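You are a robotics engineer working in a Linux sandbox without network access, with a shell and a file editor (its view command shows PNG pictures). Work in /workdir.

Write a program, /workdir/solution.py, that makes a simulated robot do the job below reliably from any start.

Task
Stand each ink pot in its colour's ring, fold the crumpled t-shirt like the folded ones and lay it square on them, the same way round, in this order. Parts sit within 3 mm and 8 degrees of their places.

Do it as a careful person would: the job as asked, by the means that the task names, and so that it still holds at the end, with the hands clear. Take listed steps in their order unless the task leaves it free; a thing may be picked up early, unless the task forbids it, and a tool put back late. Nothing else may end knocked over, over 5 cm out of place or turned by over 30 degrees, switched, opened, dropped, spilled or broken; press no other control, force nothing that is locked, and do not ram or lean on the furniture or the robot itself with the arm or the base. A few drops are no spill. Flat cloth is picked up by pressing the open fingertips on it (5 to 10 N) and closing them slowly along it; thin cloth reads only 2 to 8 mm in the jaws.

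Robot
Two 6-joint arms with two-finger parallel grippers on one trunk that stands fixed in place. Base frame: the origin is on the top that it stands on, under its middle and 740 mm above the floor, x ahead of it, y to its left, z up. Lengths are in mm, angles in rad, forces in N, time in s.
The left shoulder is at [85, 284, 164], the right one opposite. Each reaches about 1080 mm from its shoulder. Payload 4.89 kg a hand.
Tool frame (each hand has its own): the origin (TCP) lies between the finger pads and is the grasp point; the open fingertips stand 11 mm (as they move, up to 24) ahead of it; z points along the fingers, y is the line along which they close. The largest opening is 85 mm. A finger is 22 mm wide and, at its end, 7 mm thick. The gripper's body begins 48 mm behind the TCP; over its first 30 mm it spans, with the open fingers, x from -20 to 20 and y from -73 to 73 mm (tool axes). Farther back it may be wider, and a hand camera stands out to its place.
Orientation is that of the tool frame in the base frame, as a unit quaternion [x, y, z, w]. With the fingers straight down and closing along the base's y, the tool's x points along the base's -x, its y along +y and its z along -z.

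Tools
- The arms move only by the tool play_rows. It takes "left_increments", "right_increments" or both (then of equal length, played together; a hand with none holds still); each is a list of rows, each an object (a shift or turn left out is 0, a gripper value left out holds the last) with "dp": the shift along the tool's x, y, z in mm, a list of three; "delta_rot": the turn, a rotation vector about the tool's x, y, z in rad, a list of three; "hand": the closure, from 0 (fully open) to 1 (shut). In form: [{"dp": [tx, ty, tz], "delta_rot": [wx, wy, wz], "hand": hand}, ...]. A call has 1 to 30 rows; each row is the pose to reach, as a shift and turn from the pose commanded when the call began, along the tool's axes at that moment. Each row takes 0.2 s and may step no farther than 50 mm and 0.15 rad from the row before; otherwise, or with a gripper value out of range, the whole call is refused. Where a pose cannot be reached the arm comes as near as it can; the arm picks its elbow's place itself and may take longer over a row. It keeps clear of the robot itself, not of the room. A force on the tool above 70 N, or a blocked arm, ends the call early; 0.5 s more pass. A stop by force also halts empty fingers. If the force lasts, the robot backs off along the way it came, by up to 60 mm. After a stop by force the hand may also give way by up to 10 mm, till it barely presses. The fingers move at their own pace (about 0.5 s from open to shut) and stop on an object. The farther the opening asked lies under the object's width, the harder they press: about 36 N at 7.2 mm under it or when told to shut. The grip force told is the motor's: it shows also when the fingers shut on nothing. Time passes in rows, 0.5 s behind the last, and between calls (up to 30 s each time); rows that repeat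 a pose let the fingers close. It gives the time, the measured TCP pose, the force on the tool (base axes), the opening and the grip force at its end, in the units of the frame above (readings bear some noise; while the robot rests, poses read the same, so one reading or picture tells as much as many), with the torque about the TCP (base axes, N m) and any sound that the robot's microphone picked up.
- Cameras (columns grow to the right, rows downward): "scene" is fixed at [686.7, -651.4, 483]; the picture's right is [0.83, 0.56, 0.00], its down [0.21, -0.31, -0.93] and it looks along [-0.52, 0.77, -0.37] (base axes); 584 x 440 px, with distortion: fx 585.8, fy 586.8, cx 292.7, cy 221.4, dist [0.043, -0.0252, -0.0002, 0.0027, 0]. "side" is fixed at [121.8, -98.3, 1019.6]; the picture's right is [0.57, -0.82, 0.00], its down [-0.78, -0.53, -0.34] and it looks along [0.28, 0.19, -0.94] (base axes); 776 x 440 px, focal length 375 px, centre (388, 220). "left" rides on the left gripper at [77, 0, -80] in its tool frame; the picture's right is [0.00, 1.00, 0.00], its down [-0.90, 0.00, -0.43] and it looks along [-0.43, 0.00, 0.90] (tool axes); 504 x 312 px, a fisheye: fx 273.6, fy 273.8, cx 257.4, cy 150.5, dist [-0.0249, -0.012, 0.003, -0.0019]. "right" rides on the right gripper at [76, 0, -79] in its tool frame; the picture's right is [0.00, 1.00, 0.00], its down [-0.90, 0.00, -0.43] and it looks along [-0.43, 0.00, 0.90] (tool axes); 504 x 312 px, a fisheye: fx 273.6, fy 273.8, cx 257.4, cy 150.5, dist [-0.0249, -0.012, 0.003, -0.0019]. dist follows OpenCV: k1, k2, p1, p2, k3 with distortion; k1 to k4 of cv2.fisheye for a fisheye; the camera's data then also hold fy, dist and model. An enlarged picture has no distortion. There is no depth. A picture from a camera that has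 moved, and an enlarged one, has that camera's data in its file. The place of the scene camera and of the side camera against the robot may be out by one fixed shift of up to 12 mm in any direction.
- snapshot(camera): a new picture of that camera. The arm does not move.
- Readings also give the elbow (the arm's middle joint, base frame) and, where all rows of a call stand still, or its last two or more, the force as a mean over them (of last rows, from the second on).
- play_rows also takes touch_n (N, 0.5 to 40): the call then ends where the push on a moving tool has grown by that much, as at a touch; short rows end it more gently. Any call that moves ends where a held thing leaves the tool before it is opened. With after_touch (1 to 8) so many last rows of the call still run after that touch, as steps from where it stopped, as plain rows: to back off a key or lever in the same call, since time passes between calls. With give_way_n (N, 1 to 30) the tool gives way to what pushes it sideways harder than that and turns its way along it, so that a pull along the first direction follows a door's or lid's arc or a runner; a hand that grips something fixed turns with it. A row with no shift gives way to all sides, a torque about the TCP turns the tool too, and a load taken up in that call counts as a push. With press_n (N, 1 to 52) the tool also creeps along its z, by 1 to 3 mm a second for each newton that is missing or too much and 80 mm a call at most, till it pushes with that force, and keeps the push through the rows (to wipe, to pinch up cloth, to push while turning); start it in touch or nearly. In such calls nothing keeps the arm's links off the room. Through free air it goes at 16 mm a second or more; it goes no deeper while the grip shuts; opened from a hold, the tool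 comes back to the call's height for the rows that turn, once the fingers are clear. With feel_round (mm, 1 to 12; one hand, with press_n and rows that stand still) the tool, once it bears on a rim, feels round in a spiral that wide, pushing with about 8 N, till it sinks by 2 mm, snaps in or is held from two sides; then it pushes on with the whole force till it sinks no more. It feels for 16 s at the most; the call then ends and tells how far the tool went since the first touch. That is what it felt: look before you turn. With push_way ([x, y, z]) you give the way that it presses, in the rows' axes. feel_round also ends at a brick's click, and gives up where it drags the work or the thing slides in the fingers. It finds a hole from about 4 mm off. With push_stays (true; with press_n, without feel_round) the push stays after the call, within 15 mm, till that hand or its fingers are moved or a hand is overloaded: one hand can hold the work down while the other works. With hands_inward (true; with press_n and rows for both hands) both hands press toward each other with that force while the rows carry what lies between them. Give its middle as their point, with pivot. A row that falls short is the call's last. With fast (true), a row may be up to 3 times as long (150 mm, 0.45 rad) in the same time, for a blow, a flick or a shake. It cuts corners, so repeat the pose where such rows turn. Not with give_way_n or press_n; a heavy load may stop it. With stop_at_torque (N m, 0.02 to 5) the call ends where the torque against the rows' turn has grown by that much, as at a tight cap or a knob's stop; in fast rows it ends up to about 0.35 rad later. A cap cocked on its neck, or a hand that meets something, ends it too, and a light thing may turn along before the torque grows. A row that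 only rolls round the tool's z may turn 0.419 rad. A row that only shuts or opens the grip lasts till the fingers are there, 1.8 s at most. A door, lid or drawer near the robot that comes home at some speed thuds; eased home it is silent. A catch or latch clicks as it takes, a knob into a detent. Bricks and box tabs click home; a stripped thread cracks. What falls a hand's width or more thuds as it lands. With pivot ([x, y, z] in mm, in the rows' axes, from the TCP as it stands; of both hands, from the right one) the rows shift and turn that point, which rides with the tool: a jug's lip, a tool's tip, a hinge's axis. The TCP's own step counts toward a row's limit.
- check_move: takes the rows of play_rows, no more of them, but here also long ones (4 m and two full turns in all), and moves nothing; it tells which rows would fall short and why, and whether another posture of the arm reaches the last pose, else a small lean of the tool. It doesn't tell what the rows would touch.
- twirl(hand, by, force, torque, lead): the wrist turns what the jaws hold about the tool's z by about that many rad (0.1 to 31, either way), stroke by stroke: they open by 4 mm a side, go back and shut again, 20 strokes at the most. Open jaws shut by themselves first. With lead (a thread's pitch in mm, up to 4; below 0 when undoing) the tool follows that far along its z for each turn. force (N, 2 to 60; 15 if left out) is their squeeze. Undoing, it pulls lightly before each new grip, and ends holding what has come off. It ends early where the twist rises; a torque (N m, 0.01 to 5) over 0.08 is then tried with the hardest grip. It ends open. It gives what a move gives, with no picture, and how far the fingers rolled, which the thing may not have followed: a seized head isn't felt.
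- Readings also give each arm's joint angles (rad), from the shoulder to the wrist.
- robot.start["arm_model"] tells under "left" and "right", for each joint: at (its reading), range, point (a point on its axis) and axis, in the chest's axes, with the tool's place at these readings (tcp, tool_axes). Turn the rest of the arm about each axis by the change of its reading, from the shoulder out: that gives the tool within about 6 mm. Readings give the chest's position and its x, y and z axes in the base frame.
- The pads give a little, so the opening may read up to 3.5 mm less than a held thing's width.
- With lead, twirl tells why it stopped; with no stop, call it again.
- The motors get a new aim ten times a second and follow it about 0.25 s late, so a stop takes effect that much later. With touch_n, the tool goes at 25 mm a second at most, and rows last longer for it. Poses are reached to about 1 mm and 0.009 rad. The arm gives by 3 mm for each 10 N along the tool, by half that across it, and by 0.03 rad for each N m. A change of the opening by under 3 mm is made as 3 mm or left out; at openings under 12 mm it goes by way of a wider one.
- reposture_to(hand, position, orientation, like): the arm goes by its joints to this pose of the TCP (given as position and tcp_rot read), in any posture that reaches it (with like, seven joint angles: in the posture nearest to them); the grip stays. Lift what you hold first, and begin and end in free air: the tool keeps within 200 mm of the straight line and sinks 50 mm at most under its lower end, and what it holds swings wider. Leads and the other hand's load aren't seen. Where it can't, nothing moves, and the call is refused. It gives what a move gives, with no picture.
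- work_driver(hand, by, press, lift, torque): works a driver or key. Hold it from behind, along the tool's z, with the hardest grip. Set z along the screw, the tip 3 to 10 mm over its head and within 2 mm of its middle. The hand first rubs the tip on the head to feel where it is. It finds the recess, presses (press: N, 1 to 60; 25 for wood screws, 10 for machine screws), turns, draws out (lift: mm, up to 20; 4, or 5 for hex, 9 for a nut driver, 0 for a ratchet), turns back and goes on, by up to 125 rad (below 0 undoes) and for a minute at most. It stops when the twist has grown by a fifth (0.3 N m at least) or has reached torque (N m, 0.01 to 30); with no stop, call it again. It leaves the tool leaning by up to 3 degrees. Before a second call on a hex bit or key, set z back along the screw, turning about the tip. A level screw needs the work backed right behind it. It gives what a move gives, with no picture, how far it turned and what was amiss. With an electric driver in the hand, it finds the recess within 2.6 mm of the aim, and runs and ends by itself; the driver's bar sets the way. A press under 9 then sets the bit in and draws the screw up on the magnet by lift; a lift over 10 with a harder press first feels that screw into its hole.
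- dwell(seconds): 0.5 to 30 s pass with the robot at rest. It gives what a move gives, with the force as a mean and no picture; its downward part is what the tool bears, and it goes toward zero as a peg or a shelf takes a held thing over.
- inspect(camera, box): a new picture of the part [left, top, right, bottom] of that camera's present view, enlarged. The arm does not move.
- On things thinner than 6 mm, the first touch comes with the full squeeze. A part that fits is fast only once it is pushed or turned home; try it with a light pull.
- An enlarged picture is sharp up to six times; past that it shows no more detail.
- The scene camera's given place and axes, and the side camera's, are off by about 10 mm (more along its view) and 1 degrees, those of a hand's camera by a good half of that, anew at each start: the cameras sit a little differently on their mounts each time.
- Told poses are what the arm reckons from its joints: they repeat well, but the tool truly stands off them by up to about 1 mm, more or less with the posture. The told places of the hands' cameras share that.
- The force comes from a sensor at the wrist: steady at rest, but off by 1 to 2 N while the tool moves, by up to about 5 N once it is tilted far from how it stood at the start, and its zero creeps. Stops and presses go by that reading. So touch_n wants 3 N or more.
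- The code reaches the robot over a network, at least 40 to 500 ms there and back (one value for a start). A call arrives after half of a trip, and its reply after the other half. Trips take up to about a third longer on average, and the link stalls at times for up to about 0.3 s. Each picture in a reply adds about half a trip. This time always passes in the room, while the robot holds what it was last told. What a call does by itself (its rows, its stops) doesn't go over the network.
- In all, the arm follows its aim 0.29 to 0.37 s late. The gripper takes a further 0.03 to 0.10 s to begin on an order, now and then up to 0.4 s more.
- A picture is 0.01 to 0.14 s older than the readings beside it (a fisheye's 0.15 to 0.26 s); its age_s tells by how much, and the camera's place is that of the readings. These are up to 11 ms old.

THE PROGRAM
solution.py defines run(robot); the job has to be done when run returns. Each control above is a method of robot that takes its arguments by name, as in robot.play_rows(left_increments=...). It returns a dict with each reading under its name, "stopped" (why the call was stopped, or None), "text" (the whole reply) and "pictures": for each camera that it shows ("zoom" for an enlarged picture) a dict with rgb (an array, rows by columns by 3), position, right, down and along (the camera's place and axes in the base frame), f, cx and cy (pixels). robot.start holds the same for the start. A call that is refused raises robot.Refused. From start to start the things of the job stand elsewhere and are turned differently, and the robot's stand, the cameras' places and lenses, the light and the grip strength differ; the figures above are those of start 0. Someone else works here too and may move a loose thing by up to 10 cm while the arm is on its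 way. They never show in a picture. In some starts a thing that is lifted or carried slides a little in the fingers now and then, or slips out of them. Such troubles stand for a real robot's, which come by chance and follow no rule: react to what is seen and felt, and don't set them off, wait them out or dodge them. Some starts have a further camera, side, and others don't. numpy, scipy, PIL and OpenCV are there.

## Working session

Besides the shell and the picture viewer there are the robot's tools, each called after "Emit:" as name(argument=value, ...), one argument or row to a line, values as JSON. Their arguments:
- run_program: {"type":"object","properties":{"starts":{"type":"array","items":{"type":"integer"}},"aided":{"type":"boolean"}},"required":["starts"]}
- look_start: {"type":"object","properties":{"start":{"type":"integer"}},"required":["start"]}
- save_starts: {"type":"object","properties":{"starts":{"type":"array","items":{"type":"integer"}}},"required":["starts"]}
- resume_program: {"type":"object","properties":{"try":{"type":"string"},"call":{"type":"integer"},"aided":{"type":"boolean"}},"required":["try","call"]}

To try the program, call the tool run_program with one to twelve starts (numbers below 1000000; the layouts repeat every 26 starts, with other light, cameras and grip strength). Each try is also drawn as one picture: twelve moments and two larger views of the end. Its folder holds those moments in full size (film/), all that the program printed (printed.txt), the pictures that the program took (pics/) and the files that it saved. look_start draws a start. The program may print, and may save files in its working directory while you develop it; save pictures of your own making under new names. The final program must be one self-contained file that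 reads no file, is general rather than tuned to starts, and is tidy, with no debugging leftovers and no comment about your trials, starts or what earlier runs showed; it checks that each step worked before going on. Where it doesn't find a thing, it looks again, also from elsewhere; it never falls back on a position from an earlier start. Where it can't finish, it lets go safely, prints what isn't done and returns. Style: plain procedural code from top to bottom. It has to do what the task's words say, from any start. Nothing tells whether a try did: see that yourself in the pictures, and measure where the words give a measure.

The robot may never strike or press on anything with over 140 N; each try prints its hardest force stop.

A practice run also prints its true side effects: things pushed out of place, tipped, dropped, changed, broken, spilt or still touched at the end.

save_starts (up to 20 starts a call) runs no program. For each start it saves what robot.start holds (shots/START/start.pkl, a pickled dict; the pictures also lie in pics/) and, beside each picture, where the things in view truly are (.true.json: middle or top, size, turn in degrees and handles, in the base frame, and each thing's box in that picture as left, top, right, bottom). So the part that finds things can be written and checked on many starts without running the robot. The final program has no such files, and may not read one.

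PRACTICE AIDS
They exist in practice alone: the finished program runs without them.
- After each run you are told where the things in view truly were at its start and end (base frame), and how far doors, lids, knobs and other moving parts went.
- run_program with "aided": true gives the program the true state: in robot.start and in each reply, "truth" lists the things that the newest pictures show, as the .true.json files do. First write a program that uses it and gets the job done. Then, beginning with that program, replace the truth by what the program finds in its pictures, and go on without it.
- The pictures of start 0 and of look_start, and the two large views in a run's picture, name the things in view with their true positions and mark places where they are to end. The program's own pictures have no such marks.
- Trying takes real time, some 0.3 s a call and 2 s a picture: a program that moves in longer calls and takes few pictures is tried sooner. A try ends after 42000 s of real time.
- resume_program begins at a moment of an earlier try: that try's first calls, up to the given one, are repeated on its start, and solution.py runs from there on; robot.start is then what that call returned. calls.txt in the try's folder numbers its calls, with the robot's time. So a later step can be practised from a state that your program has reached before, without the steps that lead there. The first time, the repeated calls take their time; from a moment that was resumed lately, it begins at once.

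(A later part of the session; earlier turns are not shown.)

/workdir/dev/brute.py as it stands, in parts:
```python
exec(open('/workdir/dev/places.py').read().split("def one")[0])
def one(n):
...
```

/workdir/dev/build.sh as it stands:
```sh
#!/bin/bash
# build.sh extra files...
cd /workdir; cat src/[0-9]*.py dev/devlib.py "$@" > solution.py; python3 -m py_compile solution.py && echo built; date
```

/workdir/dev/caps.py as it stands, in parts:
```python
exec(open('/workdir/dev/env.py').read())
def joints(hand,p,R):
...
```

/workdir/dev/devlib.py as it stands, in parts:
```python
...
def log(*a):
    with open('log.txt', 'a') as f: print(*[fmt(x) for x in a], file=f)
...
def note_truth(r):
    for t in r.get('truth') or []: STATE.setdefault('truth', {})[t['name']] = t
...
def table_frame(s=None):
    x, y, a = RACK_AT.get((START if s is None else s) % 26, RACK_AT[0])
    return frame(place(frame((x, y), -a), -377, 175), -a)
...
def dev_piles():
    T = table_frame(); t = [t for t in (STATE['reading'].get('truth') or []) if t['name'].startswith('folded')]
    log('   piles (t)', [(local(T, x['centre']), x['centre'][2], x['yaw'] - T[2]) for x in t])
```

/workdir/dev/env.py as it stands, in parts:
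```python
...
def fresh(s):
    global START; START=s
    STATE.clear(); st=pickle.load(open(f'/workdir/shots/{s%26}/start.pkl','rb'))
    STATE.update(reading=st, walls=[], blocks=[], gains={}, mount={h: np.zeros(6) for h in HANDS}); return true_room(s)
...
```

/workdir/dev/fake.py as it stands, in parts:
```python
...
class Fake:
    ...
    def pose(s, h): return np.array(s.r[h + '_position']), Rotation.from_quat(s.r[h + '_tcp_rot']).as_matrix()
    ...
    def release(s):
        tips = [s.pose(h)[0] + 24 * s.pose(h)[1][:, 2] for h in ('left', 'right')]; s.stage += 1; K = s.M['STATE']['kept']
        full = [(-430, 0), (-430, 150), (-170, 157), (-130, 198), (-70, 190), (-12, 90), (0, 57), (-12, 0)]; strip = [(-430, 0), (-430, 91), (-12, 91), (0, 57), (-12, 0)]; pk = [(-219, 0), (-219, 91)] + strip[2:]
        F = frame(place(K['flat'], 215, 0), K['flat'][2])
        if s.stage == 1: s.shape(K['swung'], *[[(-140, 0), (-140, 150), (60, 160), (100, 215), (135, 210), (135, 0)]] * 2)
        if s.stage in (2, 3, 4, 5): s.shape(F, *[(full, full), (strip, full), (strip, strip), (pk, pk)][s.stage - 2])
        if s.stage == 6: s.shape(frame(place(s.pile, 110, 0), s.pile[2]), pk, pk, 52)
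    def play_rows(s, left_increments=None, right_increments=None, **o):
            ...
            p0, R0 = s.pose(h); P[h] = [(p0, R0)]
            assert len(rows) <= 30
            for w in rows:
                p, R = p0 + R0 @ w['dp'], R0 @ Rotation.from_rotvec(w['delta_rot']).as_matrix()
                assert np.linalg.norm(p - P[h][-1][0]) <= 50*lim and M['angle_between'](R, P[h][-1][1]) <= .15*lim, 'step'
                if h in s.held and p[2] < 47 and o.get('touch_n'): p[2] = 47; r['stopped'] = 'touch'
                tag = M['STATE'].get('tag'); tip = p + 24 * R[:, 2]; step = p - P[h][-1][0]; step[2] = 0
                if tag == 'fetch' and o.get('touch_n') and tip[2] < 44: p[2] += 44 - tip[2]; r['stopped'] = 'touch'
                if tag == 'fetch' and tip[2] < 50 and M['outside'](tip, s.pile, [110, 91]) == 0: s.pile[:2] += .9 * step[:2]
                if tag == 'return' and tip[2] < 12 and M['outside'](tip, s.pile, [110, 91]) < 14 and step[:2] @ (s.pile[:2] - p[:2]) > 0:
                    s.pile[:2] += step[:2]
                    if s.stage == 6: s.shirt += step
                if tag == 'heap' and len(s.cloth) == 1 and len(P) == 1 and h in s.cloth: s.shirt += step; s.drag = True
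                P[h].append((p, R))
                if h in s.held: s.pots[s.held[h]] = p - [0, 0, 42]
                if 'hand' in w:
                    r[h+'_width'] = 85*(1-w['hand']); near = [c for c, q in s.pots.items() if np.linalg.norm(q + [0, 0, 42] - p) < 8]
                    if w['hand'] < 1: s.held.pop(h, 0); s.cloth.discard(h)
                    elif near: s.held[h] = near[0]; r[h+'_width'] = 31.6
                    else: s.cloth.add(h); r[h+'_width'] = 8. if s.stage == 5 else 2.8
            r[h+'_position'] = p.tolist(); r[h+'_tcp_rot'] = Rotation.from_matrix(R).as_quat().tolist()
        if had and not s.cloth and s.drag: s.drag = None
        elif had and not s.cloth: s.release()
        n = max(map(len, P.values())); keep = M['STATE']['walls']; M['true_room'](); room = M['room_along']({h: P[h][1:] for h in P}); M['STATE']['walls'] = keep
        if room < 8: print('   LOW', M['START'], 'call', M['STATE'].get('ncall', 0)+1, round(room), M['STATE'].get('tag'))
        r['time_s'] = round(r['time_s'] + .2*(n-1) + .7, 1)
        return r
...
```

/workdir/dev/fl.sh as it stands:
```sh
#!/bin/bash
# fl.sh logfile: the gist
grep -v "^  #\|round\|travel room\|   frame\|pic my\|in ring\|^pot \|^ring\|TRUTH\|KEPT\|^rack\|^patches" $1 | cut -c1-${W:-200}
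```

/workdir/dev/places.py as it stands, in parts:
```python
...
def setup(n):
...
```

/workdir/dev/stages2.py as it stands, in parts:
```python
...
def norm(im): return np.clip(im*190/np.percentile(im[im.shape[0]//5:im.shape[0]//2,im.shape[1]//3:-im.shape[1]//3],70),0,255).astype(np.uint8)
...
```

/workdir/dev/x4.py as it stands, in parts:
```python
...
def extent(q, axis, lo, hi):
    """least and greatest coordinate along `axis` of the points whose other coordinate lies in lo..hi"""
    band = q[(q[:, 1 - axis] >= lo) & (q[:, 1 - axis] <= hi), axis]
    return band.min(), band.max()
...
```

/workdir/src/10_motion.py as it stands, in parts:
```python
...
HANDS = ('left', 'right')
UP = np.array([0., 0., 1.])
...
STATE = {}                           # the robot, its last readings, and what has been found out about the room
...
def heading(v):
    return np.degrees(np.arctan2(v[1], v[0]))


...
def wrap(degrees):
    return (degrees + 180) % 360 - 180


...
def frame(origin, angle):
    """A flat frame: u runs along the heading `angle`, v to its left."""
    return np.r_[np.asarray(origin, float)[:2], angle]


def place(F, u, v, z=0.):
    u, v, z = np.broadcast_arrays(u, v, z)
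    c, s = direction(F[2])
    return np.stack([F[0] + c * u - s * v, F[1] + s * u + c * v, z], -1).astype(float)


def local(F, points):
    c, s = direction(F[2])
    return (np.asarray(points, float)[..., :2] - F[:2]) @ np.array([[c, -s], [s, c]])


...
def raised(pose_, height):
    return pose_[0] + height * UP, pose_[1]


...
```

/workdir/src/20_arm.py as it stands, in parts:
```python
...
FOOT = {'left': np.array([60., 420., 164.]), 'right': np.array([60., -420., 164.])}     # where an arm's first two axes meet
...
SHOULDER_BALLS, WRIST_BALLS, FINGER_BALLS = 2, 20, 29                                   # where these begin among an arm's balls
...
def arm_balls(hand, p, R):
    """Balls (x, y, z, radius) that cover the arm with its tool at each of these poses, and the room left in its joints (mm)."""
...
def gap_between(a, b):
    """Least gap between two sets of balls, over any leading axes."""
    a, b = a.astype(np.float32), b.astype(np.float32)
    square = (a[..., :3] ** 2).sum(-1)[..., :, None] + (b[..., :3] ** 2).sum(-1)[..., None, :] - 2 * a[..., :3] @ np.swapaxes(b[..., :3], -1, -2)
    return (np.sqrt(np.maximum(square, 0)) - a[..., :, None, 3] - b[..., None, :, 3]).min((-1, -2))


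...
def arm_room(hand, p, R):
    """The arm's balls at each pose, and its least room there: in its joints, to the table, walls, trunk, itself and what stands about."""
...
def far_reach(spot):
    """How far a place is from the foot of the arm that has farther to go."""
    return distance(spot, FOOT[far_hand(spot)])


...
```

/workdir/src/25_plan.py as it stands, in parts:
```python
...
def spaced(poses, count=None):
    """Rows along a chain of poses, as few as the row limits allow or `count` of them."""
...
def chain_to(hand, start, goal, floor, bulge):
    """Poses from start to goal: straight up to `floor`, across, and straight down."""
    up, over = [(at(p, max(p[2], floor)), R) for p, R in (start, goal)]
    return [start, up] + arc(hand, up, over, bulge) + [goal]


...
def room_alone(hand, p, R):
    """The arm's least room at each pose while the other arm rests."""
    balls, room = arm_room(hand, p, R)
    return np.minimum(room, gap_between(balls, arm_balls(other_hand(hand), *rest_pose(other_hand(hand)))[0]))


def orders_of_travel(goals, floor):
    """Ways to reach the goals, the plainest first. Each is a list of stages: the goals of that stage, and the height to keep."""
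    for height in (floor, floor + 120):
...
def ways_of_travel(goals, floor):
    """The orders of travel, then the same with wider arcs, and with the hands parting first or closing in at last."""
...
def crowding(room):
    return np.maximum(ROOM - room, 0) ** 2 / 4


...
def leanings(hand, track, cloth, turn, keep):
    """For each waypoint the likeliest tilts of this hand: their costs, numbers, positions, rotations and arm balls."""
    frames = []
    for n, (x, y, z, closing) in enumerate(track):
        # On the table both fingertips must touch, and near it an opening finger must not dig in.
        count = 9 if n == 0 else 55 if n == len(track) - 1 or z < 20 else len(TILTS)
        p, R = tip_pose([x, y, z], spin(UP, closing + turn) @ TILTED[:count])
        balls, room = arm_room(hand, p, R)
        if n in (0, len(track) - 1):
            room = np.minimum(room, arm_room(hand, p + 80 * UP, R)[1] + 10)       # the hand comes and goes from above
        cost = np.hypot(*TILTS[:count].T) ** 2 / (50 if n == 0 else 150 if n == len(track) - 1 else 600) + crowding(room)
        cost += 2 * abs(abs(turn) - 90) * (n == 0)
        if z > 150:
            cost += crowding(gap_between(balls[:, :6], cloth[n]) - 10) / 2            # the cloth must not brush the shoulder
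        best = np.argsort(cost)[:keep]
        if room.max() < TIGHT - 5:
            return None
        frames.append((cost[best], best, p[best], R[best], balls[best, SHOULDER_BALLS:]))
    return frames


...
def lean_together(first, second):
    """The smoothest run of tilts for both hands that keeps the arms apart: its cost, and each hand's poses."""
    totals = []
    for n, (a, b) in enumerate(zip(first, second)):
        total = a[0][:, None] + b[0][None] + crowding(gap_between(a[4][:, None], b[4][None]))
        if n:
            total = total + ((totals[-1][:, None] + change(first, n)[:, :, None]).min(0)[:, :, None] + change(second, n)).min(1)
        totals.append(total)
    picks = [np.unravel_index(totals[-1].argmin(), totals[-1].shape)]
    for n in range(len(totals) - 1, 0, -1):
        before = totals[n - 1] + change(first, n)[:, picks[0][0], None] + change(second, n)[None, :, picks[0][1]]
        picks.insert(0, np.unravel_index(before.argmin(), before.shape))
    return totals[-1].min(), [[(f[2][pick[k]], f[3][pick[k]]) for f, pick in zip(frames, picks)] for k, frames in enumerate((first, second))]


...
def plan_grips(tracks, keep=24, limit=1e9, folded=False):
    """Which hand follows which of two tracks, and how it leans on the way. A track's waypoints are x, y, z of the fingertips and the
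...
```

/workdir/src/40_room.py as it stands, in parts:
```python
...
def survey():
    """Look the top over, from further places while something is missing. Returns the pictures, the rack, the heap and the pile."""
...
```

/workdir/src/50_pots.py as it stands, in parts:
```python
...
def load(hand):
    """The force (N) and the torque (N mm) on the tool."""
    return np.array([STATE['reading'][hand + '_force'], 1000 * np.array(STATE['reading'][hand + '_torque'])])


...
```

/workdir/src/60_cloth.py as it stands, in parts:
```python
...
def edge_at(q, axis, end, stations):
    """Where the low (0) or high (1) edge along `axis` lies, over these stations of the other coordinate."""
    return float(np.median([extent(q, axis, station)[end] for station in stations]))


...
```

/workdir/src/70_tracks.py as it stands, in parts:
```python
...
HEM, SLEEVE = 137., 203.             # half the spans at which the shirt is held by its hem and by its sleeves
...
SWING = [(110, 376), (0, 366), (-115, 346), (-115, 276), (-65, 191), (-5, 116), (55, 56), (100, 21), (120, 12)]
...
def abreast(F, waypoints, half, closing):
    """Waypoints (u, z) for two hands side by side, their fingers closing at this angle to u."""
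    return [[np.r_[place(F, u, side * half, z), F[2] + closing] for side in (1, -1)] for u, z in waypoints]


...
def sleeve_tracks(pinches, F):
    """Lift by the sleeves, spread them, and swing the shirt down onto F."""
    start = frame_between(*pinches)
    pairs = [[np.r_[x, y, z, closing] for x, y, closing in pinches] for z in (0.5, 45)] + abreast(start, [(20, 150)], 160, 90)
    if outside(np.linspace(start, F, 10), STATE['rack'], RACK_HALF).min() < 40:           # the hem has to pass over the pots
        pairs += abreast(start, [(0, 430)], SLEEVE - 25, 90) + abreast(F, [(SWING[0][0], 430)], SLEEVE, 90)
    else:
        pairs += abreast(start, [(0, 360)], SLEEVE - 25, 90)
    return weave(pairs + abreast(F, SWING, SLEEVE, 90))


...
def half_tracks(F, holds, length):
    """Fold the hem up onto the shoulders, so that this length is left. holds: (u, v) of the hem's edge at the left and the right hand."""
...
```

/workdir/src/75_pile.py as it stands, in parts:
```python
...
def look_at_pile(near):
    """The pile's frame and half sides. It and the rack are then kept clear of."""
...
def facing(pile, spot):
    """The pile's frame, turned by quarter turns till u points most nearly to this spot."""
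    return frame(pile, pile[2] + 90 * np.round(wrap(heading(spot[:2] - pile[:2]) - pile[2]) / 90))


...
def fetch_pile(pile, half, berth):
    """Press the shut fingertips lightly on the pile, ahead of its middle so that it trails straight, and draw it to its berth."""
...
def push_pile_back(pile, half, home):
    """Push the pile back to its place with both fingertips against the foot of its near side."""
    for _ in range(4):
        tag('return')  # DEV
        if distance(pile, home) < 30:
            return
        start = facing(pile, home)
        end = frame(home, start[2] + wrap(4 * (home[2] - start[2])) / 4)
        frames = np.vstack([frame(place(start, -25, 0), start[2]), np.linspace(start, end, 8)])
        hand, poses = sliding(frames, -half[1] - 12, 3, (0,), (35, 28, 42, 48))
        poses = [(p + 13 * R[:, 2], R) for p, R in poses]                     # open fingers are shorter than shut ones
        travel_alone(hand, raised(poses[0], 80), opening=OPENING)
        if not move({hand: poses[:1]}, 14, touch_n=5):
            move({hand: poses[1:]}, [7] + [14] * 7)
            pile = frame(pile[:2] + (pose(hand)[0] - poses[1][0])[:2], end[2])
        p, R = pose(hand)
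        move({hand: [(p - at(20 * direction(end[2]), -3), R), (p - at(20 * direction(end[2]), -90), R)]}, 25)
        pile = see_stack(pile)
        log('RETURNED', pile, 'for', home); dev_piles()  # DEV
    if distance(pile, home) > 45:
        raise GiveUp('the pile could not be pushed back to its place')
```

```bash
cd /workdir; for s in 1 27 2 53; do echo == $s; grep -v "travel room" runs/044_start$s/log.txt | cut -c1-210; done
```

```text
== 1
  #1 t=3.4 real=3 rows=13  l:[834, 533, 116] e=1 F=[-0.1, -0.3, 0.2]  w=0.0 r:[427, -729, 260] e=1 F=[0.0, 0.1, 0.0]  w=85.2  
before [[[362.2, 613.4], 31.0, 91.0, 0], [[351.5, 609.9], 10.0, 89.0, 0]]
  #3 t=6.8 real=7 rows=5 {'touch_n': 6} l:[833, 534, 61] e=7 F=[0.3, -0.1, 1.8] [0.02, 0.03, 0.0] w=0.0 stopped in row 5 (left hand): the force on the tool changed by as much as was as 
  #4 t=8.1 real=10 rows=3  l:[833, 534, 62] e=0 F=[0.1, -0.2, 2.3]  w=0.0  
  #5 t=9.6 real=13 rows=4  l:[815, 516, 62] e=1 F=[0.7, 1.1, 3.0]  w=0.0  
drag1 [[[362.2, 600.7], 30.0, 93.0, 0], [[350.8, 595.0], 10.0, 90.0, 0]]
  #7 t=11.2 real=18 rows=4  l:[798, 499, 61] e=1 F=[1.4, 1.5, 2.8]  w=0.0  
drag2 [[[360.7, 585.1], 30.0, 95.0, 0], [[348.7, 578.8], 10.0, 92.0, 0]]
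  #9 t=12.9 real=22 rows=4  l:[780, 480, 62] e=0 F=[1.3, 1.9, 2.5]  w=0.0  
drag3 [[[361.4, 561.8], 30.0, 95.0, 0], [[349.4, 555.4], 10.0, 93.0, 0]]
  #11 t=14.5 real=27 rows=4  l:[762, 462, 61] e=1 F=[1.6, 1.2, 2.6]  w=0.0  
drag4 [[[361.4, 542.0], 29.0, 95.0, 0], [[349.4, 535.6], 10.0, 93.0, 0]]
  #13 t=15.9 real=30 rows=2  l:[762, 463, 141] e=1 F=[-0.3, -0.4, -0.5]  w=0.0  
after [[[361.4, 542.0], 31.0, 95.0, 0], [[349.4, 535.6], 10.0, 93.0, 0]]
== 27
  #1 t=3.5 real=3 rows=13  l:[833, 533, 116] e=1 F=[-0.4, -0.1, 0.1]  w=0.0 r:[427, -729, 260] e=0 F=[0.5, 0.1, 0.3]  w=85.0  
before [[[362.2, 613.4], 31.0, 91.0, 0], [[352.3, 609.2], 10.0, 89.0, 0]]
  #3 t=7.5 real=8 rows=5 {'touch_n': 15} l:[833, 533, 62] e=8 F=[-0.9, -0.3, 1.2] [0.0, -0.04, 0.01] w=0.0 stopped in row 5 (left hand): the force on the tool changed by as much as was as 
  #4 t=9.1 real=12 rows=3  l:[833, 533, 63] e=1 F=[0.0, 0.0, 2.1]  w=0.0  
  #5 t=10.9 real=16 rows=4  l:[815, 516, 62] e=1 F=[0.7, 1.6, 2.4]  w=0.0  
drag1 [[[362.2, 603.5], 30.0, 91.0, 0], [[352.3, 600.7], 10.0, 88.0, 0]]
  #7 t=13.1 real=21 rows=4  l:[798, 498, 62] e=1 F=[1.4, 2.1, 2.7]  w=0.0  
drag2 [[[362.9, 585.8], 29.0, 92.0, 0], [[353.0, 581.6], 10.0, 89.0, 0]]
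  #9 t=15.3 real=27 rows=4  l:[780, 480, 62] e=0 F=[1.1, 1.6, 2.6]  w=0.0  
drag3 [[[361.4, 567.5], 29.0, 93.0, 0], [[350.1, 563.2], 10.0, 90.0, 0]]
  #11 t=17.6 real=32 rows=4  l:[762, 462, 62] e=0 F=[1.7, 2.2, 3.1]  w=0.0  
drag4 [[[362.9, 544.8], 29.0, 93.0, 0], [[351.5, 540.6], 10.0, 90.0, 0]]
  #13 t=19.4 real=36 rows=2  l:[762, 463, 141] e=1 F=[-0.9, 0.0, -0.4]  w=0.0  
after [[[362.9, 544.8], 31.0, 93.0, 0], [[352.3, 539.9], 10.0, 90.0, 0]]
== 2
  #1 t=4.6 real=4 rows=18  l:[1043, 754, 117] e=1 F=[-1.1, 1.4, -0.1]  w=0.0 r:[427, -728, 260] e=1 F=[0.4, 0.7, 0.3]  w=85.3  
before [[[361.4, 614.1], 31.0, 91.0, 0], [[351.5, 609.9], 10.0, 89.0, 0]]
  #3 t=8.3 real=9 rows=5 {'touch_n': 8} l:[1043, 753, 62] e=7 F=[-0.1, 1.6, 2.5] [-0.22, -0.03, -0.11] w=0.0 stopped in row 5 (left hand): the force on the tool changed by as much as was as 
  #4 t=9.7 real=12 rows=3  l:[1043, 754, 62] e=0 F=[1.1, 2.0, 2.7]  w=0.0  
  #5 t=11.3 real=16 rows=4  l:[1025, 736, 62] e=0 F=[0.8, 3.1, 2.7]  w=0.0  
drag1 [[[357.2, 592.9], 30.0, 98.0, 0], [[346.6, 582.3], 10.0, 96.0, 0]]
  #7 t=13.1 real=20 rows=4  l:[1008, 717, 62] e=1 F=[1.4, 3.3, 2.3]  w=0.0  
drag2 [[[357.9, 568.2], 30.0, 99.0, 0], [[346.6, 558.3], 10.0, 96.0, 0]]
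  #9 t=14.8 real=25 rows=4  l:[989, 701, 62] e=1 F=[2.0, 2.7, 2.9]  w=0.0  
drag3 [[[355.8, 544.8], 29.0, 100.0, 0], [[344.5, 533.5], 10.0, 97.0, 0]]
  #11 t=16.6 real=29 rows=4  l:[973, 682, 62] e=1 F=[1.5, 3.3, 3.0]  w=0.0  
drag4 [[[355.8, 520.8], 30.0, 101.0, 0], [[345.9, 509.5], 10.0, 98.0, 0]]
  #13 t=18.1 real=32 rows=2  l:[971, 682, 141] e=2 F=[-0.1, 1.2, -0.1]  w=0.0  
after [[[355.8, 520.8], 31.0, 101.0, 0], [[345.9, 509.5], 10.0, 98.0, 0]]
== 53
  #1 t=3.6 real=3 rows=14  l:[732, 438, 106] e=1 F=[0.4, -0.1, 1.4]  w=80.4 r:[428, -729, 260] e=0 F=[-0.3, 0.4, 0.2]  w=85.2  
before [[[362.2, 613.4], 31.0, 91.0, 0], [[352.3, 609.2], 10.0, 89.0, 0]]
  #3 t=7.3 real=11 rows=6 {'touch_n': 5} l:[732, 438, 36] e=0 F=[0.4, -0.7, 0.8] [0.01, 0.14, 0.14] w=80.4  
  #4 t=8.9 real=20 rows=3 {'touch_n': 30} l:[747, 452, 36] e=1 F=[0.6, -0.6, 0.8] [0.01, 0.13, 0.14] w=80.4  
push1 [[[352.3, 609.2], 10.0, 89.0, 0], [[362.2, 613.4], 31.0, 91.0, 0]]
  #6 t=10.6 real=23 rows=3 {'touch_n': 30} l:[760, 466, 36] e=1 F=[-0.8, -1.5, 1.2] [0.11, 0.08, 0.12] w=80.4  
push2 [[[352.3, 610.6], 10.0, 88.0, 0], [[367.1, 622.6], 31.0, 88.0, 0]]
  #8 t=12.4 real=26 rows=3 {'touch_n': 30} l:[775, 480, 36] e=0 F=[0.7, -2.3, 4.1] [0.14, 0.24, 0.22] w=80.8  
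push3 [[[353.7, 629.0], 10.0, 88.0, 0], [[368.5, 642.4], 31.0, 87.0, 0]]
  #10 t=14.1 real=30 rows=3 {'touch_n': 30} l:[788, 495, 36] e=0 F=[-1.9, -1.7, 3.7] [0.01, 0.12, 0.09] w=80.8  
push4 [[[353.0, 649.5], 10.0, 87.0, 0], [[368.5, 662.2], 31.0, 87.0, 0]]
  #12 t=15.8 real=33 rows=4  l:[733, 439, 114] e=2 F=[0.6, 0.6, 0.6]  w=80.4  
after [[[353.0, 649.5], 10.0, 87.0, 0], [[368.5, 662.2], 31.0, 87.0, 0]]
```

```bash
cd /workdir; python3 - <<'E'
p='dev/fake.py'; s=open(p).read()
s=s.replace("        elif had and not s.cloth: s.release()","        elif had and not s.cloth and M['STATE'].get('tag') not in ('fetch', 'return', 'pile'): s.release()")
s=s.replace("s.pile[:2] += .9 * step[:2]","s.pile[:2] += .97 * step[:2]")
s=s.replace("                    else: s.cloth.add(h);","                    elif tag == 'fetch': pass\n                    else: s.cloth.add(h);")
open(p,'w').write(s)
p='src/70_tracks.py'; s=open(p).read()
s=s.replace("abreast(start, [(0, 430)], SLEEVE - 25, 90) + abreast(F, [(SWING[0][0], 430)], SLEEVE, 90)","abreast(start, [(0, 455)], SLEEVE - 25, 90) + abreast(F, [(SWING[0][0], 455)], SLEEVE, 90)")
open(p,'w').write(s)
p='src/75_pile.py'; s=open(p).read()
s=s.replace("-half[1] - 12, 3, (0,)","-half[1] - 12, 2, (0,)")
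open(p,'w').write(s)
E
cat > /tmp/f5.py <<'E'
__name__='x'; exec(open('/workdir/dev/places.py').read()); os.environ['QUIET']='1'
for n in range(26):
    try:
        pinches,home,half=setup(n); T=table_frame(n)
        print(n,[round(far_reach(p)) for p in pinches],round(far_reach(home)), 'line-to-rack')
    except Exception as e: print(n,repr(e))
E
export OMP_NUM_THREADS=1; python3 /tmp/f5.py; dev/build.sh; time python3 dev/fake.py 12; W=220 dev/fl.sh /tmp/fake_start12/log.txt | tail -n +12
```

```text
0 [776, 617] 1078 line-to-rack
1 [947, 766] 1227 line-to-rack
2 [1283, 1064] 1575 line-to-rack
3 [631, 565] 920 line-to-rack
4 [804, 706] 1078 line-to-rack
5 [793, 636] 1017 line-to-rack
6 [733, 578] 1078 line-to-rack
7 [838, 646] 1078 line-to-rack
8 [839, 714] 1078 line-to-rack
9 [798, 586] 1127 line-to-rack
10 [782, 602] 1078 line-to-rack
11 [1321, 1108] 1575 line-to-rack
12 [1359, 1138] 1624 line-to-rack
13 [804, 657] 1078 line-to-rack
14 [1408, 1220] 1624 line-to-rack
15 [1271, 1070] 1575 line-to-rack
16 [1353, 1133] 1624 line-to-rack
17 [772, 677] 1078 line-to-rack
18 [834, 737] 1078 line-to-rack
19 [871, 674] 1078 line-to-rack
20 [822, 683] 1078 line-to-rack
21 [1287, 1080] 1575 line-to-rack
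22 [739, 570] 1055 line-to-rack
23 [738, 586] 983 line-to-rack
24 [793, 591] 1017 line-to-rack
25 [749, 573] 1017 line-to-rack
built
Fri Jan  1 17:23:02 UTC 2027
   LOW 12 call 149 6 return
   LOW 12 call 150 3 return
Stopped: the arms have no room to get where they have to. Not done: fold the t-shirt and lay it on the pile.
12 pile [363. 627.] time 281.4 stage 4 cpu 103
look left 45.2 [397.9, 96.7]
look left 45.2 [398.3, 100.0]
pile [1117.0, 815.5, 135.9] [221.5, 184.4] scoops [8.4, 0.5] votes x10 26.3
home [1117.0, 815.5, 135.9] [221.5, 184.4] berth [717.2, 402.3, 135.9]
   piles (t) []
look left 6.0 [416.1, 100.0]
sleeves [[894.7, 652.1, 248.2], [782.6, 459.8, 33.1]] [1358.7, 1138.5]
plan 0.0 {'left': [[783, 460, 24, 0, 0], [673, 327, 32, 0, 0]], 'right': [[428, -729, 154, 0, 0], [428, -729, 154, 0, 0]]}
   moved? 0.0 of 9186.8
look left 9.0 [413.1, 94.4]
look left 9.0 [416.7, 100.0]
sleeves [[783.9, 519.9, 249.0], [673.1, 326.5, 30.3]] [1186.3, 966.0]
BEST [1681.8, [355.0, 80.0, -50.0]] of 357
BEST [296.0, [370.0, 35.0, -50.0]] of 1333
plan 131.9 {'left': [[784, 520, 24, 0, 0], [597, 80, 38, 13, -15]], 'right': [[675, 314, 27, -5, 30], [297, -185, 35, -14, -5]]}
   moved? 0.0 of 9121.5
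look right 13.0 [924.8, 100.0]
plan 65.8 {'left': [[393, 219, 24, 0, 0], [345, 318, 40, -24, -1]], 'right': [[188, 47, 26, -8, -6], [132, 132, 35, -18, 22]]}
   moved? 0.0 of 8086.5
look right 18.6 [1352.5, 100.0]
frame [492.5, -83.5, -49.9] hem -428.8 tips [[-0.0, 53.6], [0.0, -53.6]] edges [[-145.3, 144.3], [-194.0, 194.5], [-156.7, 156.4], [-153.7, 154.1], [-151.0, 151.4]]
   flat? hem -428.8 edges [[-150.9, -152.2, -153.2, -153.7, -154.4, -155.0, -156.3], [151.4, 152.3, 152.7, 154.3, 154.7, 155.2, 155.6]] printed 0.0
look left 45.2 [398.4, 100.0]
pile [1117.3, 815.5, 136.0] [221.4, 184.5] scoops [8.4, 0.1] votes x10 26.7
sliding left 35.0 35.2 [[1062.0, 765.3, 65.4, 38.5, 23.1, -35.1, -44.9], [671.6, 357.4, 68.3, 16.7, 10.0, -53.6, -19.5]]
look left 0.0 [386.5, 78.7]
look left 6.0 [390.9, 89.8]
look left 6.0 [396.8, 100.0]
pile [790.8, 476.0, 135.9] [221.2, 183.9] scoops [8.4, 0.2] votes x10 26.3
FETCHED [790.8, 476.0, 135.9] for [717.7, 402.1, 136.0]
   piles (t) []
sliding left 0.0 46.0 [[745.6, 430.3, 68.3, 13.7, 13.9, -53.6, -19.5], [672.6, 356.5, 68.3, 13.7, 13.9, -53.6, -19.5]]
look left 0.0 [396.2, 100.0]
pile [719.6, 404.0, 136.0] [220.9, 183.7] scoops [8.8, 0.0] votes x10 27.0
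FETCHED [719.6, 404.0, 136.0] for [717.7, 402.1, 136.0]
   piles (t) []
holds [[-409.1, 150.9], [-110.0, 196.5]]
plan 122.9 {'left': [[342, 308, 27, -19, 23], [262, 241, 43, -30, 13]], 'right': [[564, 115, 26, -6, 8], [428, 6, 42, 0, 0]]}
   moved? 0.0 of 4452.8
look right 19.3 [1065.4, 100.0]
frame [491.0, -84.6, -51.5] hem -429.0 tips [[-1.3, 51.2], [1.3, -54.4]] edges [[-150.3, 90.3], [-197.2, 89.0], [-160.9, 86.7], [-160.0, 84.3], [-159.6, 83.1]]
holds [[-405.8, 160.3], [-110.0, 199.1]]
plan 492.1 {'left': [[141, 140, 25, -40, 5], [242, 227, 42, -40, -10]], 'right': [[278, -114, 24, 0, 0], [418, -2, 42, 0, 0]]}
      why left 10 {'wall2': [11, 0, [141.0, 140.0, 25.0]]}
   moved? 0.0 of 2650.5
look right 19.4 [777.2, 100.0]
frame [492.1, -83.8, -50.0] hem -428.6 tips [[-0.3, 54.4], [0.3, -52.1]] edges [[-90.4, 92.8], [-90.5, 92.5], [-90.4, 90.9], [-91.0, 91.5], [-91.6, 90.6]]
look left 0.0 [395.9, 100.0]
pile [719.6, 403.9, 136.0] [221.1, 183.5] scoops [8.4, -0.1] votes x10 26.7
frame [492.5, -83.5, -50.0] hem -428.7 tips [[-0.0, 53.1], [0.0, -53.0]] edges [[-91.8, 91.4], [-91.6, 91.5], [-90.9, 90.3], [-91.1, 91.3], [-91.3, 91.0]]
juts 0.5 [75.4, -75.3]
plan 503.5 {'left': [[298, 291, 23, -31, -26], [544, -9, 53, -13, -30]], 'right': [[180, 191, 25, -23, -19], [424, -119, 52, 0, 0]]}
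      why arms 9.8 0
      why arms -21.7 25
sliding left 85.4 15.1 [[622.3, 303.2, 28.4, 18.6, 19.2, -50.3, 26.8], [1034.1, 729.4, 27.2, 26.5, 27.4, -42.4, 38.1]]
look left 30.0 [378.9, 100.0]
pile [1122.1, 822.1, 136.0] [216.2, 179.9] scoops [8.4, 0.1] votes x10 26.1
RETURNED [1122.1, 822.1, 136.0] for [1117.3, 815.5, 136.0]
   piles (t) []
GAVE UP the arms have no room to get where they have to
real	1m43.844s
user	1m40.686s
sys	0m1.234s
```

```bash
cd /workdir; grep -n "juts" -B8 -A8 /tmp/fake_start12/log.txt | cut -c1-220; grep -n "#149\|#150\|#148" /tmp/fake_start12/log.txt | cut -c1-200; ls /tmp/fake_start12/*.pkl
```

```text
472-   travel room 52.3
473-  #144 t=257.8 real=102 rows=19  l:[769, 403, 281] e=0 F=[0.0, 0.0, 0.0]  w=85.0 r:[428, -729, 260] e=0 F=[0.0, 0.0, 0.0]  w=85.0  
474-  pic my/047_pile call 145
475-look left 0.0 [395.9, 100.0]
476- TRUTH {'centre': [820, 580, 21], 'top_z': 67.0, 'own_corners': [[836, 541, 2], [860, 542, 2], [896, 640, 1], [802, 444, 2]], 'lies_open': 0.3, 'neck': [779, 554, 1]}
477-pile [719.6, 403.9, 136.0] [221.1, 183.5] scoops [8.4, -0.1] votes x10 26.7
478-frame [492.5, -83.5, -50.0] hem -428.7 tips [[-0.0, 53.1], [0.0, -53.0]] edges [[-91.8, 91.4], [-91.6, 91.5], [-90.9, 90.3], [-91.1, 91.3], [-91.3, 91.0]]
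479-KEPT at call 145
480:juts 0.5 [75.4, -75.3]
481-plan 503.5 {'left': [[298, 291, 23, -31, -26], [544, -9, 53, -13, -30]], 'right': [[180, 191, 25, -23, -19], [424, -119, 52, 0, 0]]}
482-      why arms 9.8 0
483-   travel room -21.7
484-      why arms -21.7 25
485-  #146 t=258.7 real=103 rows=1  l:[769, 403, 281] e=0 F=[0.0, 0.0, 0.0]  w=60.00000000000001 r:[428, -729, 260] e=0 F=[0.0, 0.0, 0.0]  w=60.00000000000001  
486-  #147 t=259.6 real=103 rows=1  l:[769, 403, 281] e=0 F=[0.0, 0.0, 0.0]  w=60.00000000000001 r:[428, -729, 260] e=0 F=[0.0, 0.0, 0.0]  w=60.00000000000001  
487-sliding left 85.4 15.1 [[622.3, 303.2, 28.4, 18.6, 19.2, -50.3, 26.8], [1034.1, 729.4, 27.2, 26.5, 27.4, -42.4, 38.1]]
488-   travel room 38.0
489:  #148 t=263.9 real=103 rows=18  l:[627, 308, 97] e=0 F=[0.0, 0.0, 0.0]  w=85.0 r:[428, -729, 260] e=0 F=[0.0, 0.0, 0.0]  w=60.00000000000001  
490:  #149 t=265.8 real=103 rows=6 {'touch_n': 5} l:[627, 308, 17] e=0 F=[0.0, 0.0, 0.0] [0.0, 0.0, 0.0] w=85.0  
491:  #150 t=272.3 real=103 rows=29  l:[880, 570, 17] e=0 F=[0.0, 0.0, 0.0]  w=85.0  
/tmp/fake_start12/keep145.pkl
/tmp/fake_start12/keep77.pkl
/tmp/fake_start12/keep88.pkl
```

```bash
cd /workdir; cat > /tmp/f6.py <<'E'
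exec(open('/workdir/dev/env.py').read())
fresh(12); K,S=pickle.load(open('/tmp/fake_start12/keep145.pkl','rb')); STATE.update(S)
pic,rd,_=pickle.load(open('/tmp/fake_start12/my/047_pile.pkl','rb')); STATE['reading']=rd
F,patch=K['F'],K['patch']; q=local(F,patch['points']); vs = extent(q, 1, q[:, 0].min() + 35, 8)[::-1] - [16, -16]
corners = np.array([edge_at(q, 0, 0, v + np.arange(-9, 10, 3)) for v in vs])
tr=half_tracks(F,list(zip(corners+1,vs)),225); c,plan=plan_grips(tr); print(c)
goals={h:raised(v[0],50) for h,v in plan.items()}
for h in HANDS: print(h,goals[h][0],'yaw',heading(goals[h][1][:,1])-90, 'z',goals[h][1][:,2]*57, 'x',goals[h][1][:,0]*57)
def where(paths):
    B={h:arm_room(h,*zip(*paths.get(h,[pose(h)])))[0] for h in HANDS}; g=gap_between(B['left'],B['right']); k=g.argmin()
    a,b=B['left'][min(k,len(B['left'])-1)],B['right'][min(k,len(B['right'])-1)]; D=np.linalg.norm(a[:,None,:3]-b[None,:,:3],axis=2)-a[:,None,3]-b[None,:,3]
    return int(g.min()),int(k),len(g),np.unravel_index(D.argmin(),D.shape),[int(arm_room(h,*zip(*paths[h]))[1].min()) for h in paths]
print(where({h:[goals[h]] for h in HANDS}), where({h:[plan[h][0]] for h in HANDS}))
for bulge, stages in list(ways_of_travel(goals, 100)):
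    wh, paths = {hand: pose(hand) for hand in HANDS}, {hand: [] for hand in HANDS}
    for targets, height in stages:
        chains = {hand: chain_to(hand, wh[hand], goal, height, bulge) for hand, goal in targets.items()}
        count = max(len(spaced(chain)) for chain in chains.values())
        for hand in HANDS: paths[hand] += spaced(chains[hand], count) if hand in chains else [wh[hand]] * count
        wh.update(targets)
    print(bulge,[(''.join(h[0] for h in t),ht) for t,ht in stages],where(paths))
E
export OMP_NUM_THREADS=1; python3 /tmp/f6.py | sed 's/np.int64//g' | head -60
```

```text
511.0476738159804
left [298.3 291.1  73.2] yaw -139.95302590859202 z [-30.9 -25.9 -40.3] x [ 30.9  25.9 -40.3]
right [179.5 191.7  74.7] yaw 40.046974091407975 z [-23.1 -19.4 -48.3] x [-37.  -31.1  30.2]
(-21, 0, 1, ((3), (25)), [25, 24]) (9, 0, 1, ((3), (25)), [25, 24])
0 [('lr', 100)] (-21, 25, 26, ((3), (25)), [25, 24])
0 [('l', 100), ('r', 100)] (-21, 44, 45, ((3), (25)), [25, 24])
0 [('r', 100), ('l', 100)] (-39, 24, 45, ((7), (21)), [25, 24])
0 [('lr', 220)] (-31, 26, 28, ((3), (25)), [18, 24])
0 [('l', 220), ('r', 220)] (-31, 48, 50, ((3), (25)), [19, 24])
0 [('r', 220), ('l', 220)] (-68, 25, 50, ((7), (21)), [19, 24])
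0 [('l', 100), ('r', 100), ('l', 100)] (-34, 35, 55, ((3), (25)), [25, 24])
0 [('r', 100), ('l', 100), ('r', 100)] (-21, 45, 46, ((3), (25)), [25, 24])
0 [('lr', 100), ('lr', 100)] (-21, 32, 33, ((3), (25)), [25, 24])
0 [('l', 250), ('r', 250), ('l', 250)] (-44, 34, 61, ((3), (25)), [14, 24])
0 [('r', 250), ('l', 250), ('r', 250)] (-31, 51, 53, ((3), (25)), [14, 24])
0 [('lr', 250), ('lr', 250)] (-31, 34, 36, ((3), (25)), [15, 24])
80 [('lr', 100)] (-21, 27, 28, ((3), (25)), [25, 24])
80 [('l', 100), ('r', 100)] (-21, 46, 47, ((3), (25)), [25, 24])
80 [('r', 100), ('l', 100)] (-39, 26, 47, ((7), (21)), [25, 24])
80 [('lr', 220)] (-31, 29, 31, ((3), (25)), [20, 24])
80 [('l', 220), ('r', 220)] (-31, 51, 53, ((3), (25)), [19, 24])
80 [('r', 220), ('l', 220)] (-76, 25, 53, ((9), (21)), [19, 24])
80 [('l', 100), ('r', 100), ('l', 100)] (-34, 37, 58, ((3), (25)), [25, 24])
80 [('r', 100), ('l', 100), ('r', 100)] (-21, 50, 51, ((3), (25)), [25, 24])
80 [('lr', 100), ('lr', 100)] (-21, 35, 36, ((3), (25)), [25, 24])
80 [('l', 250), ('r', 250), ('l', 250)] (-44, 37, 64, ((3), (25)), [15, 24])
80 [('r', 250), ('l', 250), ('r', 250)] (-31, 56, 58, ((3), (25)), [15, 24])
80 [('lr', 250), ('lr', 250)] (-31, 37, 39, ((3), (25)), [15, 24])
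-60 [('lr', 100)] (-21, 23, 24, ((3), (25)), [25, 24])
-60 [('l', 100), ('r', 100)] (-21, 42, 43, ((3), (25)), [25, 24])
-60 [('r', 100), ('l', 100)] (-39, 23, 43, ((6), (21)), [25, 24])
-60 [('lr', 220)] (-31, 25, 27, ((3), (25)), [18, 24])
-60 [('l', 220), ('r', 220)] (-31, 47, 49, ((3), (25)), [19, 24])
-60 [('r', 220), ('l', 220)] (-69, 24, 49, ((7), (21)), [19, 24])
-60 [('l', 100), ('r', 100), ('l', 100)] (-34, 35, 53, ((3), (25)), [25, 24])
-60 [('r', 100), ('l', 100), ('r', 100)] (-21, 45, 46, ((3), (25)), [25, 24])
-60 [('lr', 100), ('lr', 100)] (-21, 30, 31, ((3), (25)), [25, 24])
-60 [('l', 250), ('r', 250), ('l', 250)] (-44, 32, 59, ((3), (25)), [12, 24])
-60 [('r', 250), ('l', 250), ('r', 250)] (-31, 51, 53, ((3), (25)), [14, 24])
-60 [('lr', 250), ('lr', 250)] (-31, 32, 34, ((3), (25)), [12, 24])
0 [('lr', 100), ('lr', 0)] (-21, 26, 27, ((3), (25)), [0, 24])
0 [('l', 100), ('r', 100), ('lr', 0)] (-21, 45, 46, ((3), (25)), [0, 24])
0 [('r', 100), ('l', 100), ('lr', 0)] (-21, 45, 46, ((3), (25)), [0, 24])
0 [('lr', 220), ('lr', 0)] (-21, 28, 29, ((3), (25)), [0, 24])
0 [('l', 220), ('r', 220), ('lr', 0)] (-21, 50, 51, ((3), (25)), [0, 24])
0 [('r', 220), ('l', 220), ('lr', 0)] (-21, 50, 51, ((3), (25)), [0, 24])
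0 [('l', 100), ('r', 100), ('l', 100), ('lr', 0)] (-21, 55, 56, ((3), (25)), [0, 24])
0 [('r', 100), ('l', 100), ('r', 100), ('lr', 0)] (-21, 46, 47, ((3), (25)), [0, 24])
0 [('lr', 100), ('lr', 100), ('lr', 0)] (-21, 33, 34, ((3), (25)), [0, 24])
0 [('l', 250), ('r', 250), ('l', 250), ('lr', 0)] (-21, 60, 61, ((3), (25)), [0, 24])
0 [('r', 250), ('l', 250), ('r', 250), ('lr', 0)] (-21, 52, 53, ((3), (25)), [0, 24])
0 [('lr', 250), ('lr', 250), ('lr', 0)] (-21, 35, 36, ((3), (25)), [0, 24])
0 [('lr', 100), ('lr', 100)] (-21, 29, 30, ((3), (25)), [25, 24])
0 [('lr', 100), ('l', 100), ('r', 100)] (-21, 48, 49, ((3), (25)), [25, 24])
0 [('lr', 100), ('r', 100), ('l', 100)] (-45, 29, 49, ((6), (21)), [25, 24])
0 [('lr', 100), ('lr', 220)] (-31, 30, 32, ((3), (25)), [19, 24])
0 [('lr', 100), ('l', 220), ('r', 220)] (-31, 52, 54, ((3), (25)), [19, 24])
0 [('lr', 100), ('r', 220), ('l', 220)] (-55, 30, 54, ((7), (21)), [19, 24])
0 [('lr', 100), ('l', 100), ('r', 100), ('l', 100)] (-34, 39, 59, ((3), (25)), [25, 24])
0 [('lr', 100), ('r', 100), ('l', 100), ('r', 100)] (-21, 48, 49, ((3), (25)), [25, 24])
```

```bash
cd /workdir; python3 - <<'E'
p='src/25_plan.py'; s=open(p).read()
old='''        balls, room = arm_room(hand, p, R)
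        if n in (0, len(track) - 1):
            room = np.minimum(room, arm_room(hand, p + 80 * UP, R)[1] + 10)       # the hand comes and goes from above
'''
new='''        balls, room = arm_room(hand, p, R)
        above = []
        if n in (0, len(track) - 1):
            room = np.minimum(room, arm_room(hand, p + 80 * UP, R)[1] + 10)       # the hand comes and goes from above
            above = [arm_balls(hand, p + 60 * UP, R)[0]]
'''
assert old in s; s=s.replace(old,new)
old="balls[best, SHOULDER_BALLS:]))"; new="np.stack([balls] + above, 1)[best, :, SHOULDER_BALLS:]))"
assert old in s; s=s.replace(old,new)
old="crowding(gap_between(a[4][:, None], b[4][None]))"; new="crowding(gap_between(a[4][:, None], b[4][None]).min(2))"
assert old in s; s=s.replace(old,new)
open(p,'w').write(s)
E
export OMP_NUM_THREADS=1; python3 /tmp/f6.py | sed 's/np.int64//g' | head -7;  time python3 /tmp/f1.py 12 2
```

```text
1213.5827494877062
left [298.3 291.1  73.2] yaw 40.046974091407975 z [-30.9 -25.9 -40.3] x [-30.9 -25.9  40.3]
right [163.5 178.2  74.8] yaw 40.046974091407975 z [ 14.9  12.5 -53.6] x [-41.  -34.5 -19.5]
(-18, 0, 1, ((3), (25)), [59, 15]) (10, 0, 1, ((3), (25)), [38, 15])
0 [('lr', 100)] (-18, 25, 26, ((3), (25)), [51, 15])
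0 [('l', 100), ('r', 100)] (-18, 37, 38, ((3), (25)), [52, 15])
0 [('r', 100), ('l', 100)] (-18, 34, 38, ((3), (25)), [52, 15])
12 berth [372.0, 40.0, -179.0] 1051.1001760795305 pinches [[320.0, 343.0, -65.0], [377.0, 128.0, 76.0]] [1359, 1138]
  pass 1 [394.0, -43.0, 6.0] 966.4348335426349 (0, 54)
sliding left 35.0 38.8 [[1060.6, 765.9, 65.4, 38.5, 23.1, -35.1, -44.9], [670.3, 357.8, 68.3, 16.7, 10.0, -53.6, -19.5]]
sliding left 77.2 16.1 [[618.8, 301.4, 29.4, 18.6, 19.2, -50.3, 26.8], [1032.3, 729.6, 28.2, 26.5, 27.4, -42.4, 38.1]]
   [387.0, -463.0, -5.0] [334.0, -474.0, -25.0] [(119, 27), (99, 27), (31, 27), (366, 15), (380, 18), (79, 26)] 74 [[26, 25, 25, 36, 35, 35, 35], [37, 24, 24, 26, 13, 13, 13]]
    side-1 left [([115, -511], 135, 45), ([118, -492], 145, 46), ([128, -472], 145, 46), ([137, -452], 145, 46), ([142, -440], 145, 46), ([153, -418], 145, 46)]
    side-1 right [([355, -680], 90, 10), ([371, -655], 90, 0), ([389, -616], 90, 0), ([408, -576], 90, 0), ([418, -553], 90, 0), ([429, -530], 90, 0)]
    half left [([186, -315], 160, 45), ([213, -327], 160, 45), ([239, -339], 160, 45), ([293, -367], 168, 35), ([354, -396], 168, 35), ([411, -421], 177, 42), ([467, -448], -172, 53), ([489, -458], -172, 53), ([511, -468], -172, 53), ([564, -489], -177, 52)]
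    half right [([122, -439], 0, 20), ([152, -458], -2, 17), ([178, -470], -2, 17), ([238, -502], 0, 15), ([300, -531], 0, 15), ([356, -557], 0, 0), ([412, -583], 0, 15), ([434, -593], 0, 15), ([456, -604], 0, 15), ([496, -622], 0, 30)]
2 berth [371.0, 75.0, -179.0] 1036.7587234451535 pinches [[336.0, 319.0, -83.0], [325.0, 96.0, 58.0]] [1283, 1064]
  pass 1 [346.0, -40.0, 9.0] 925.7108252370109 (0, 54)
sliding left 21.0 52.6 [[1029.1, 733.0, 67.7, 30.1, 18.1, -44.9, -35.1], [659.6, 348.0, 68.3, 16.7, 10.0, -53.6, -19.5]]
sliding left 50.0 18.9 [[608.1, 291.6, 29.4, 18.6, 19.2, -50.3, 26.8], [998.9, 696.2, 29.0, 22.7, 23.5, -46.7, 32.7]]
   [387.0, -456.0, -5.0] [344.0, -499.0, -25.0] [(89, 28), (207, 23), (47, 26), (521, 13), (413, 17), (176, 21)] 57 [[29, 29, 29, 39, 50, 50, 50], [35, 35, 35, 23, 25, 25, 25]]
    side-1 left [([122, -531], 155, 45), ([124, -513], 165, 46), ([133, -493], 165, 46), ([143, -473], 165, 46), ([148, -461], 165, 46), ([159, -439], 165, 46)]
    side-1 right [([362, -703], 90, 20), ([374, -677], 90, 20), ([396, -639], 90, 10), ([415, -599], 90, 10), ([425, -576], 90, 10), ([436, -553], 90, 10)]
    half left [([197, -340], 160, 45), ([215, -351], 168, 35), ([242, -363], 168, 35), ([303, -392], 168, 35), ([360, -417], 177, 42), ([416, -444], -172, 53), ([480, -470], -164, 60), ([502, -481], -164, 60), ([524, -491], -164, 60), ([577, -512], -173, 62)]
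    half right [([132, -464], -180, 20), ([164, -479], 174, 24), ([189, -495], 177, 17), ([245, -521], -180, 10), ([307, -549], -180, 10), ([368, -578], -180, 10), ([430, -607], -180, 10), ([452, -617], -180, 10), ([474, -627], -180, 10), ([519, -648], -180, 10)]
real	2m19.713s
user	2m14.295s
sys	0m1.490s
```

```bash
cd /workdir; grep -n "above" src/25_plan.py; grep -n "askew" src/25_plan.py
```

```text
161:        above = []
163:            room = np.minimum(room, arm_room(hand, p + 80 * UP, R)[1] + 10)       # the hand comes and goes from above
164:            above = [arm_balls(hand, p + 60 * UP, R)[0]]
172:        frames.append((cost[best], best, p[best], R[best], np.stack([balls] + above, 1)[best, :, SHOULDER_BALLS:]))
191:    """The leanings for either way round of the hand; where both are cramped, also for pinches that are more and more askew."""
193:    for askew, bearable in ((0, 0), (20, 70), (45, 700), (65, 700)):
195:            ways += filter(None, (leanings(hand, track, cloth, turn, keep) for turn in sorted({90 - askew, 90 + askew, askew - 90, -90 - askew})))
```

```bash
cd /workdir; cat > dev/x45.py <<'E'

def run(robot):
    STATE.update({'robot': robot, 'reading': robot.start, 'walls': [(np.array([-1., 0.]), 235.)], 'blocks': [], 'edges': [],
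                  'mount': {hand: np.zeros(6) for hand in HANDS}, 'gains': {}, 'looked again': False})
    note_truth(robot.start)
    try:
        pictures, rack, heap, pile = survey(); T = table_frame()
        log('SURVEY', local(T, rack), wrap(rack[2] - T[2]), local(T, heap), local(T, pile), len(pictures))
        if far_reach(pile) < 1150: return
        STATE['rack'] = rack
        home, half = look_at_pile(pile); dev_piles()
        berth = frame(place(facing(home, FOOT['right']), 105, 0), home[2])
        pile, half = fetch_pile(home, half, berth)
        push_pile_back(pile, half, home)
    except GiveUp as e: log('GAVE UP', str(e))
E
dev/build.sh dev/x45.py
```

```text
built
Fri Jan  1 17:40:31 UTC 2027
```

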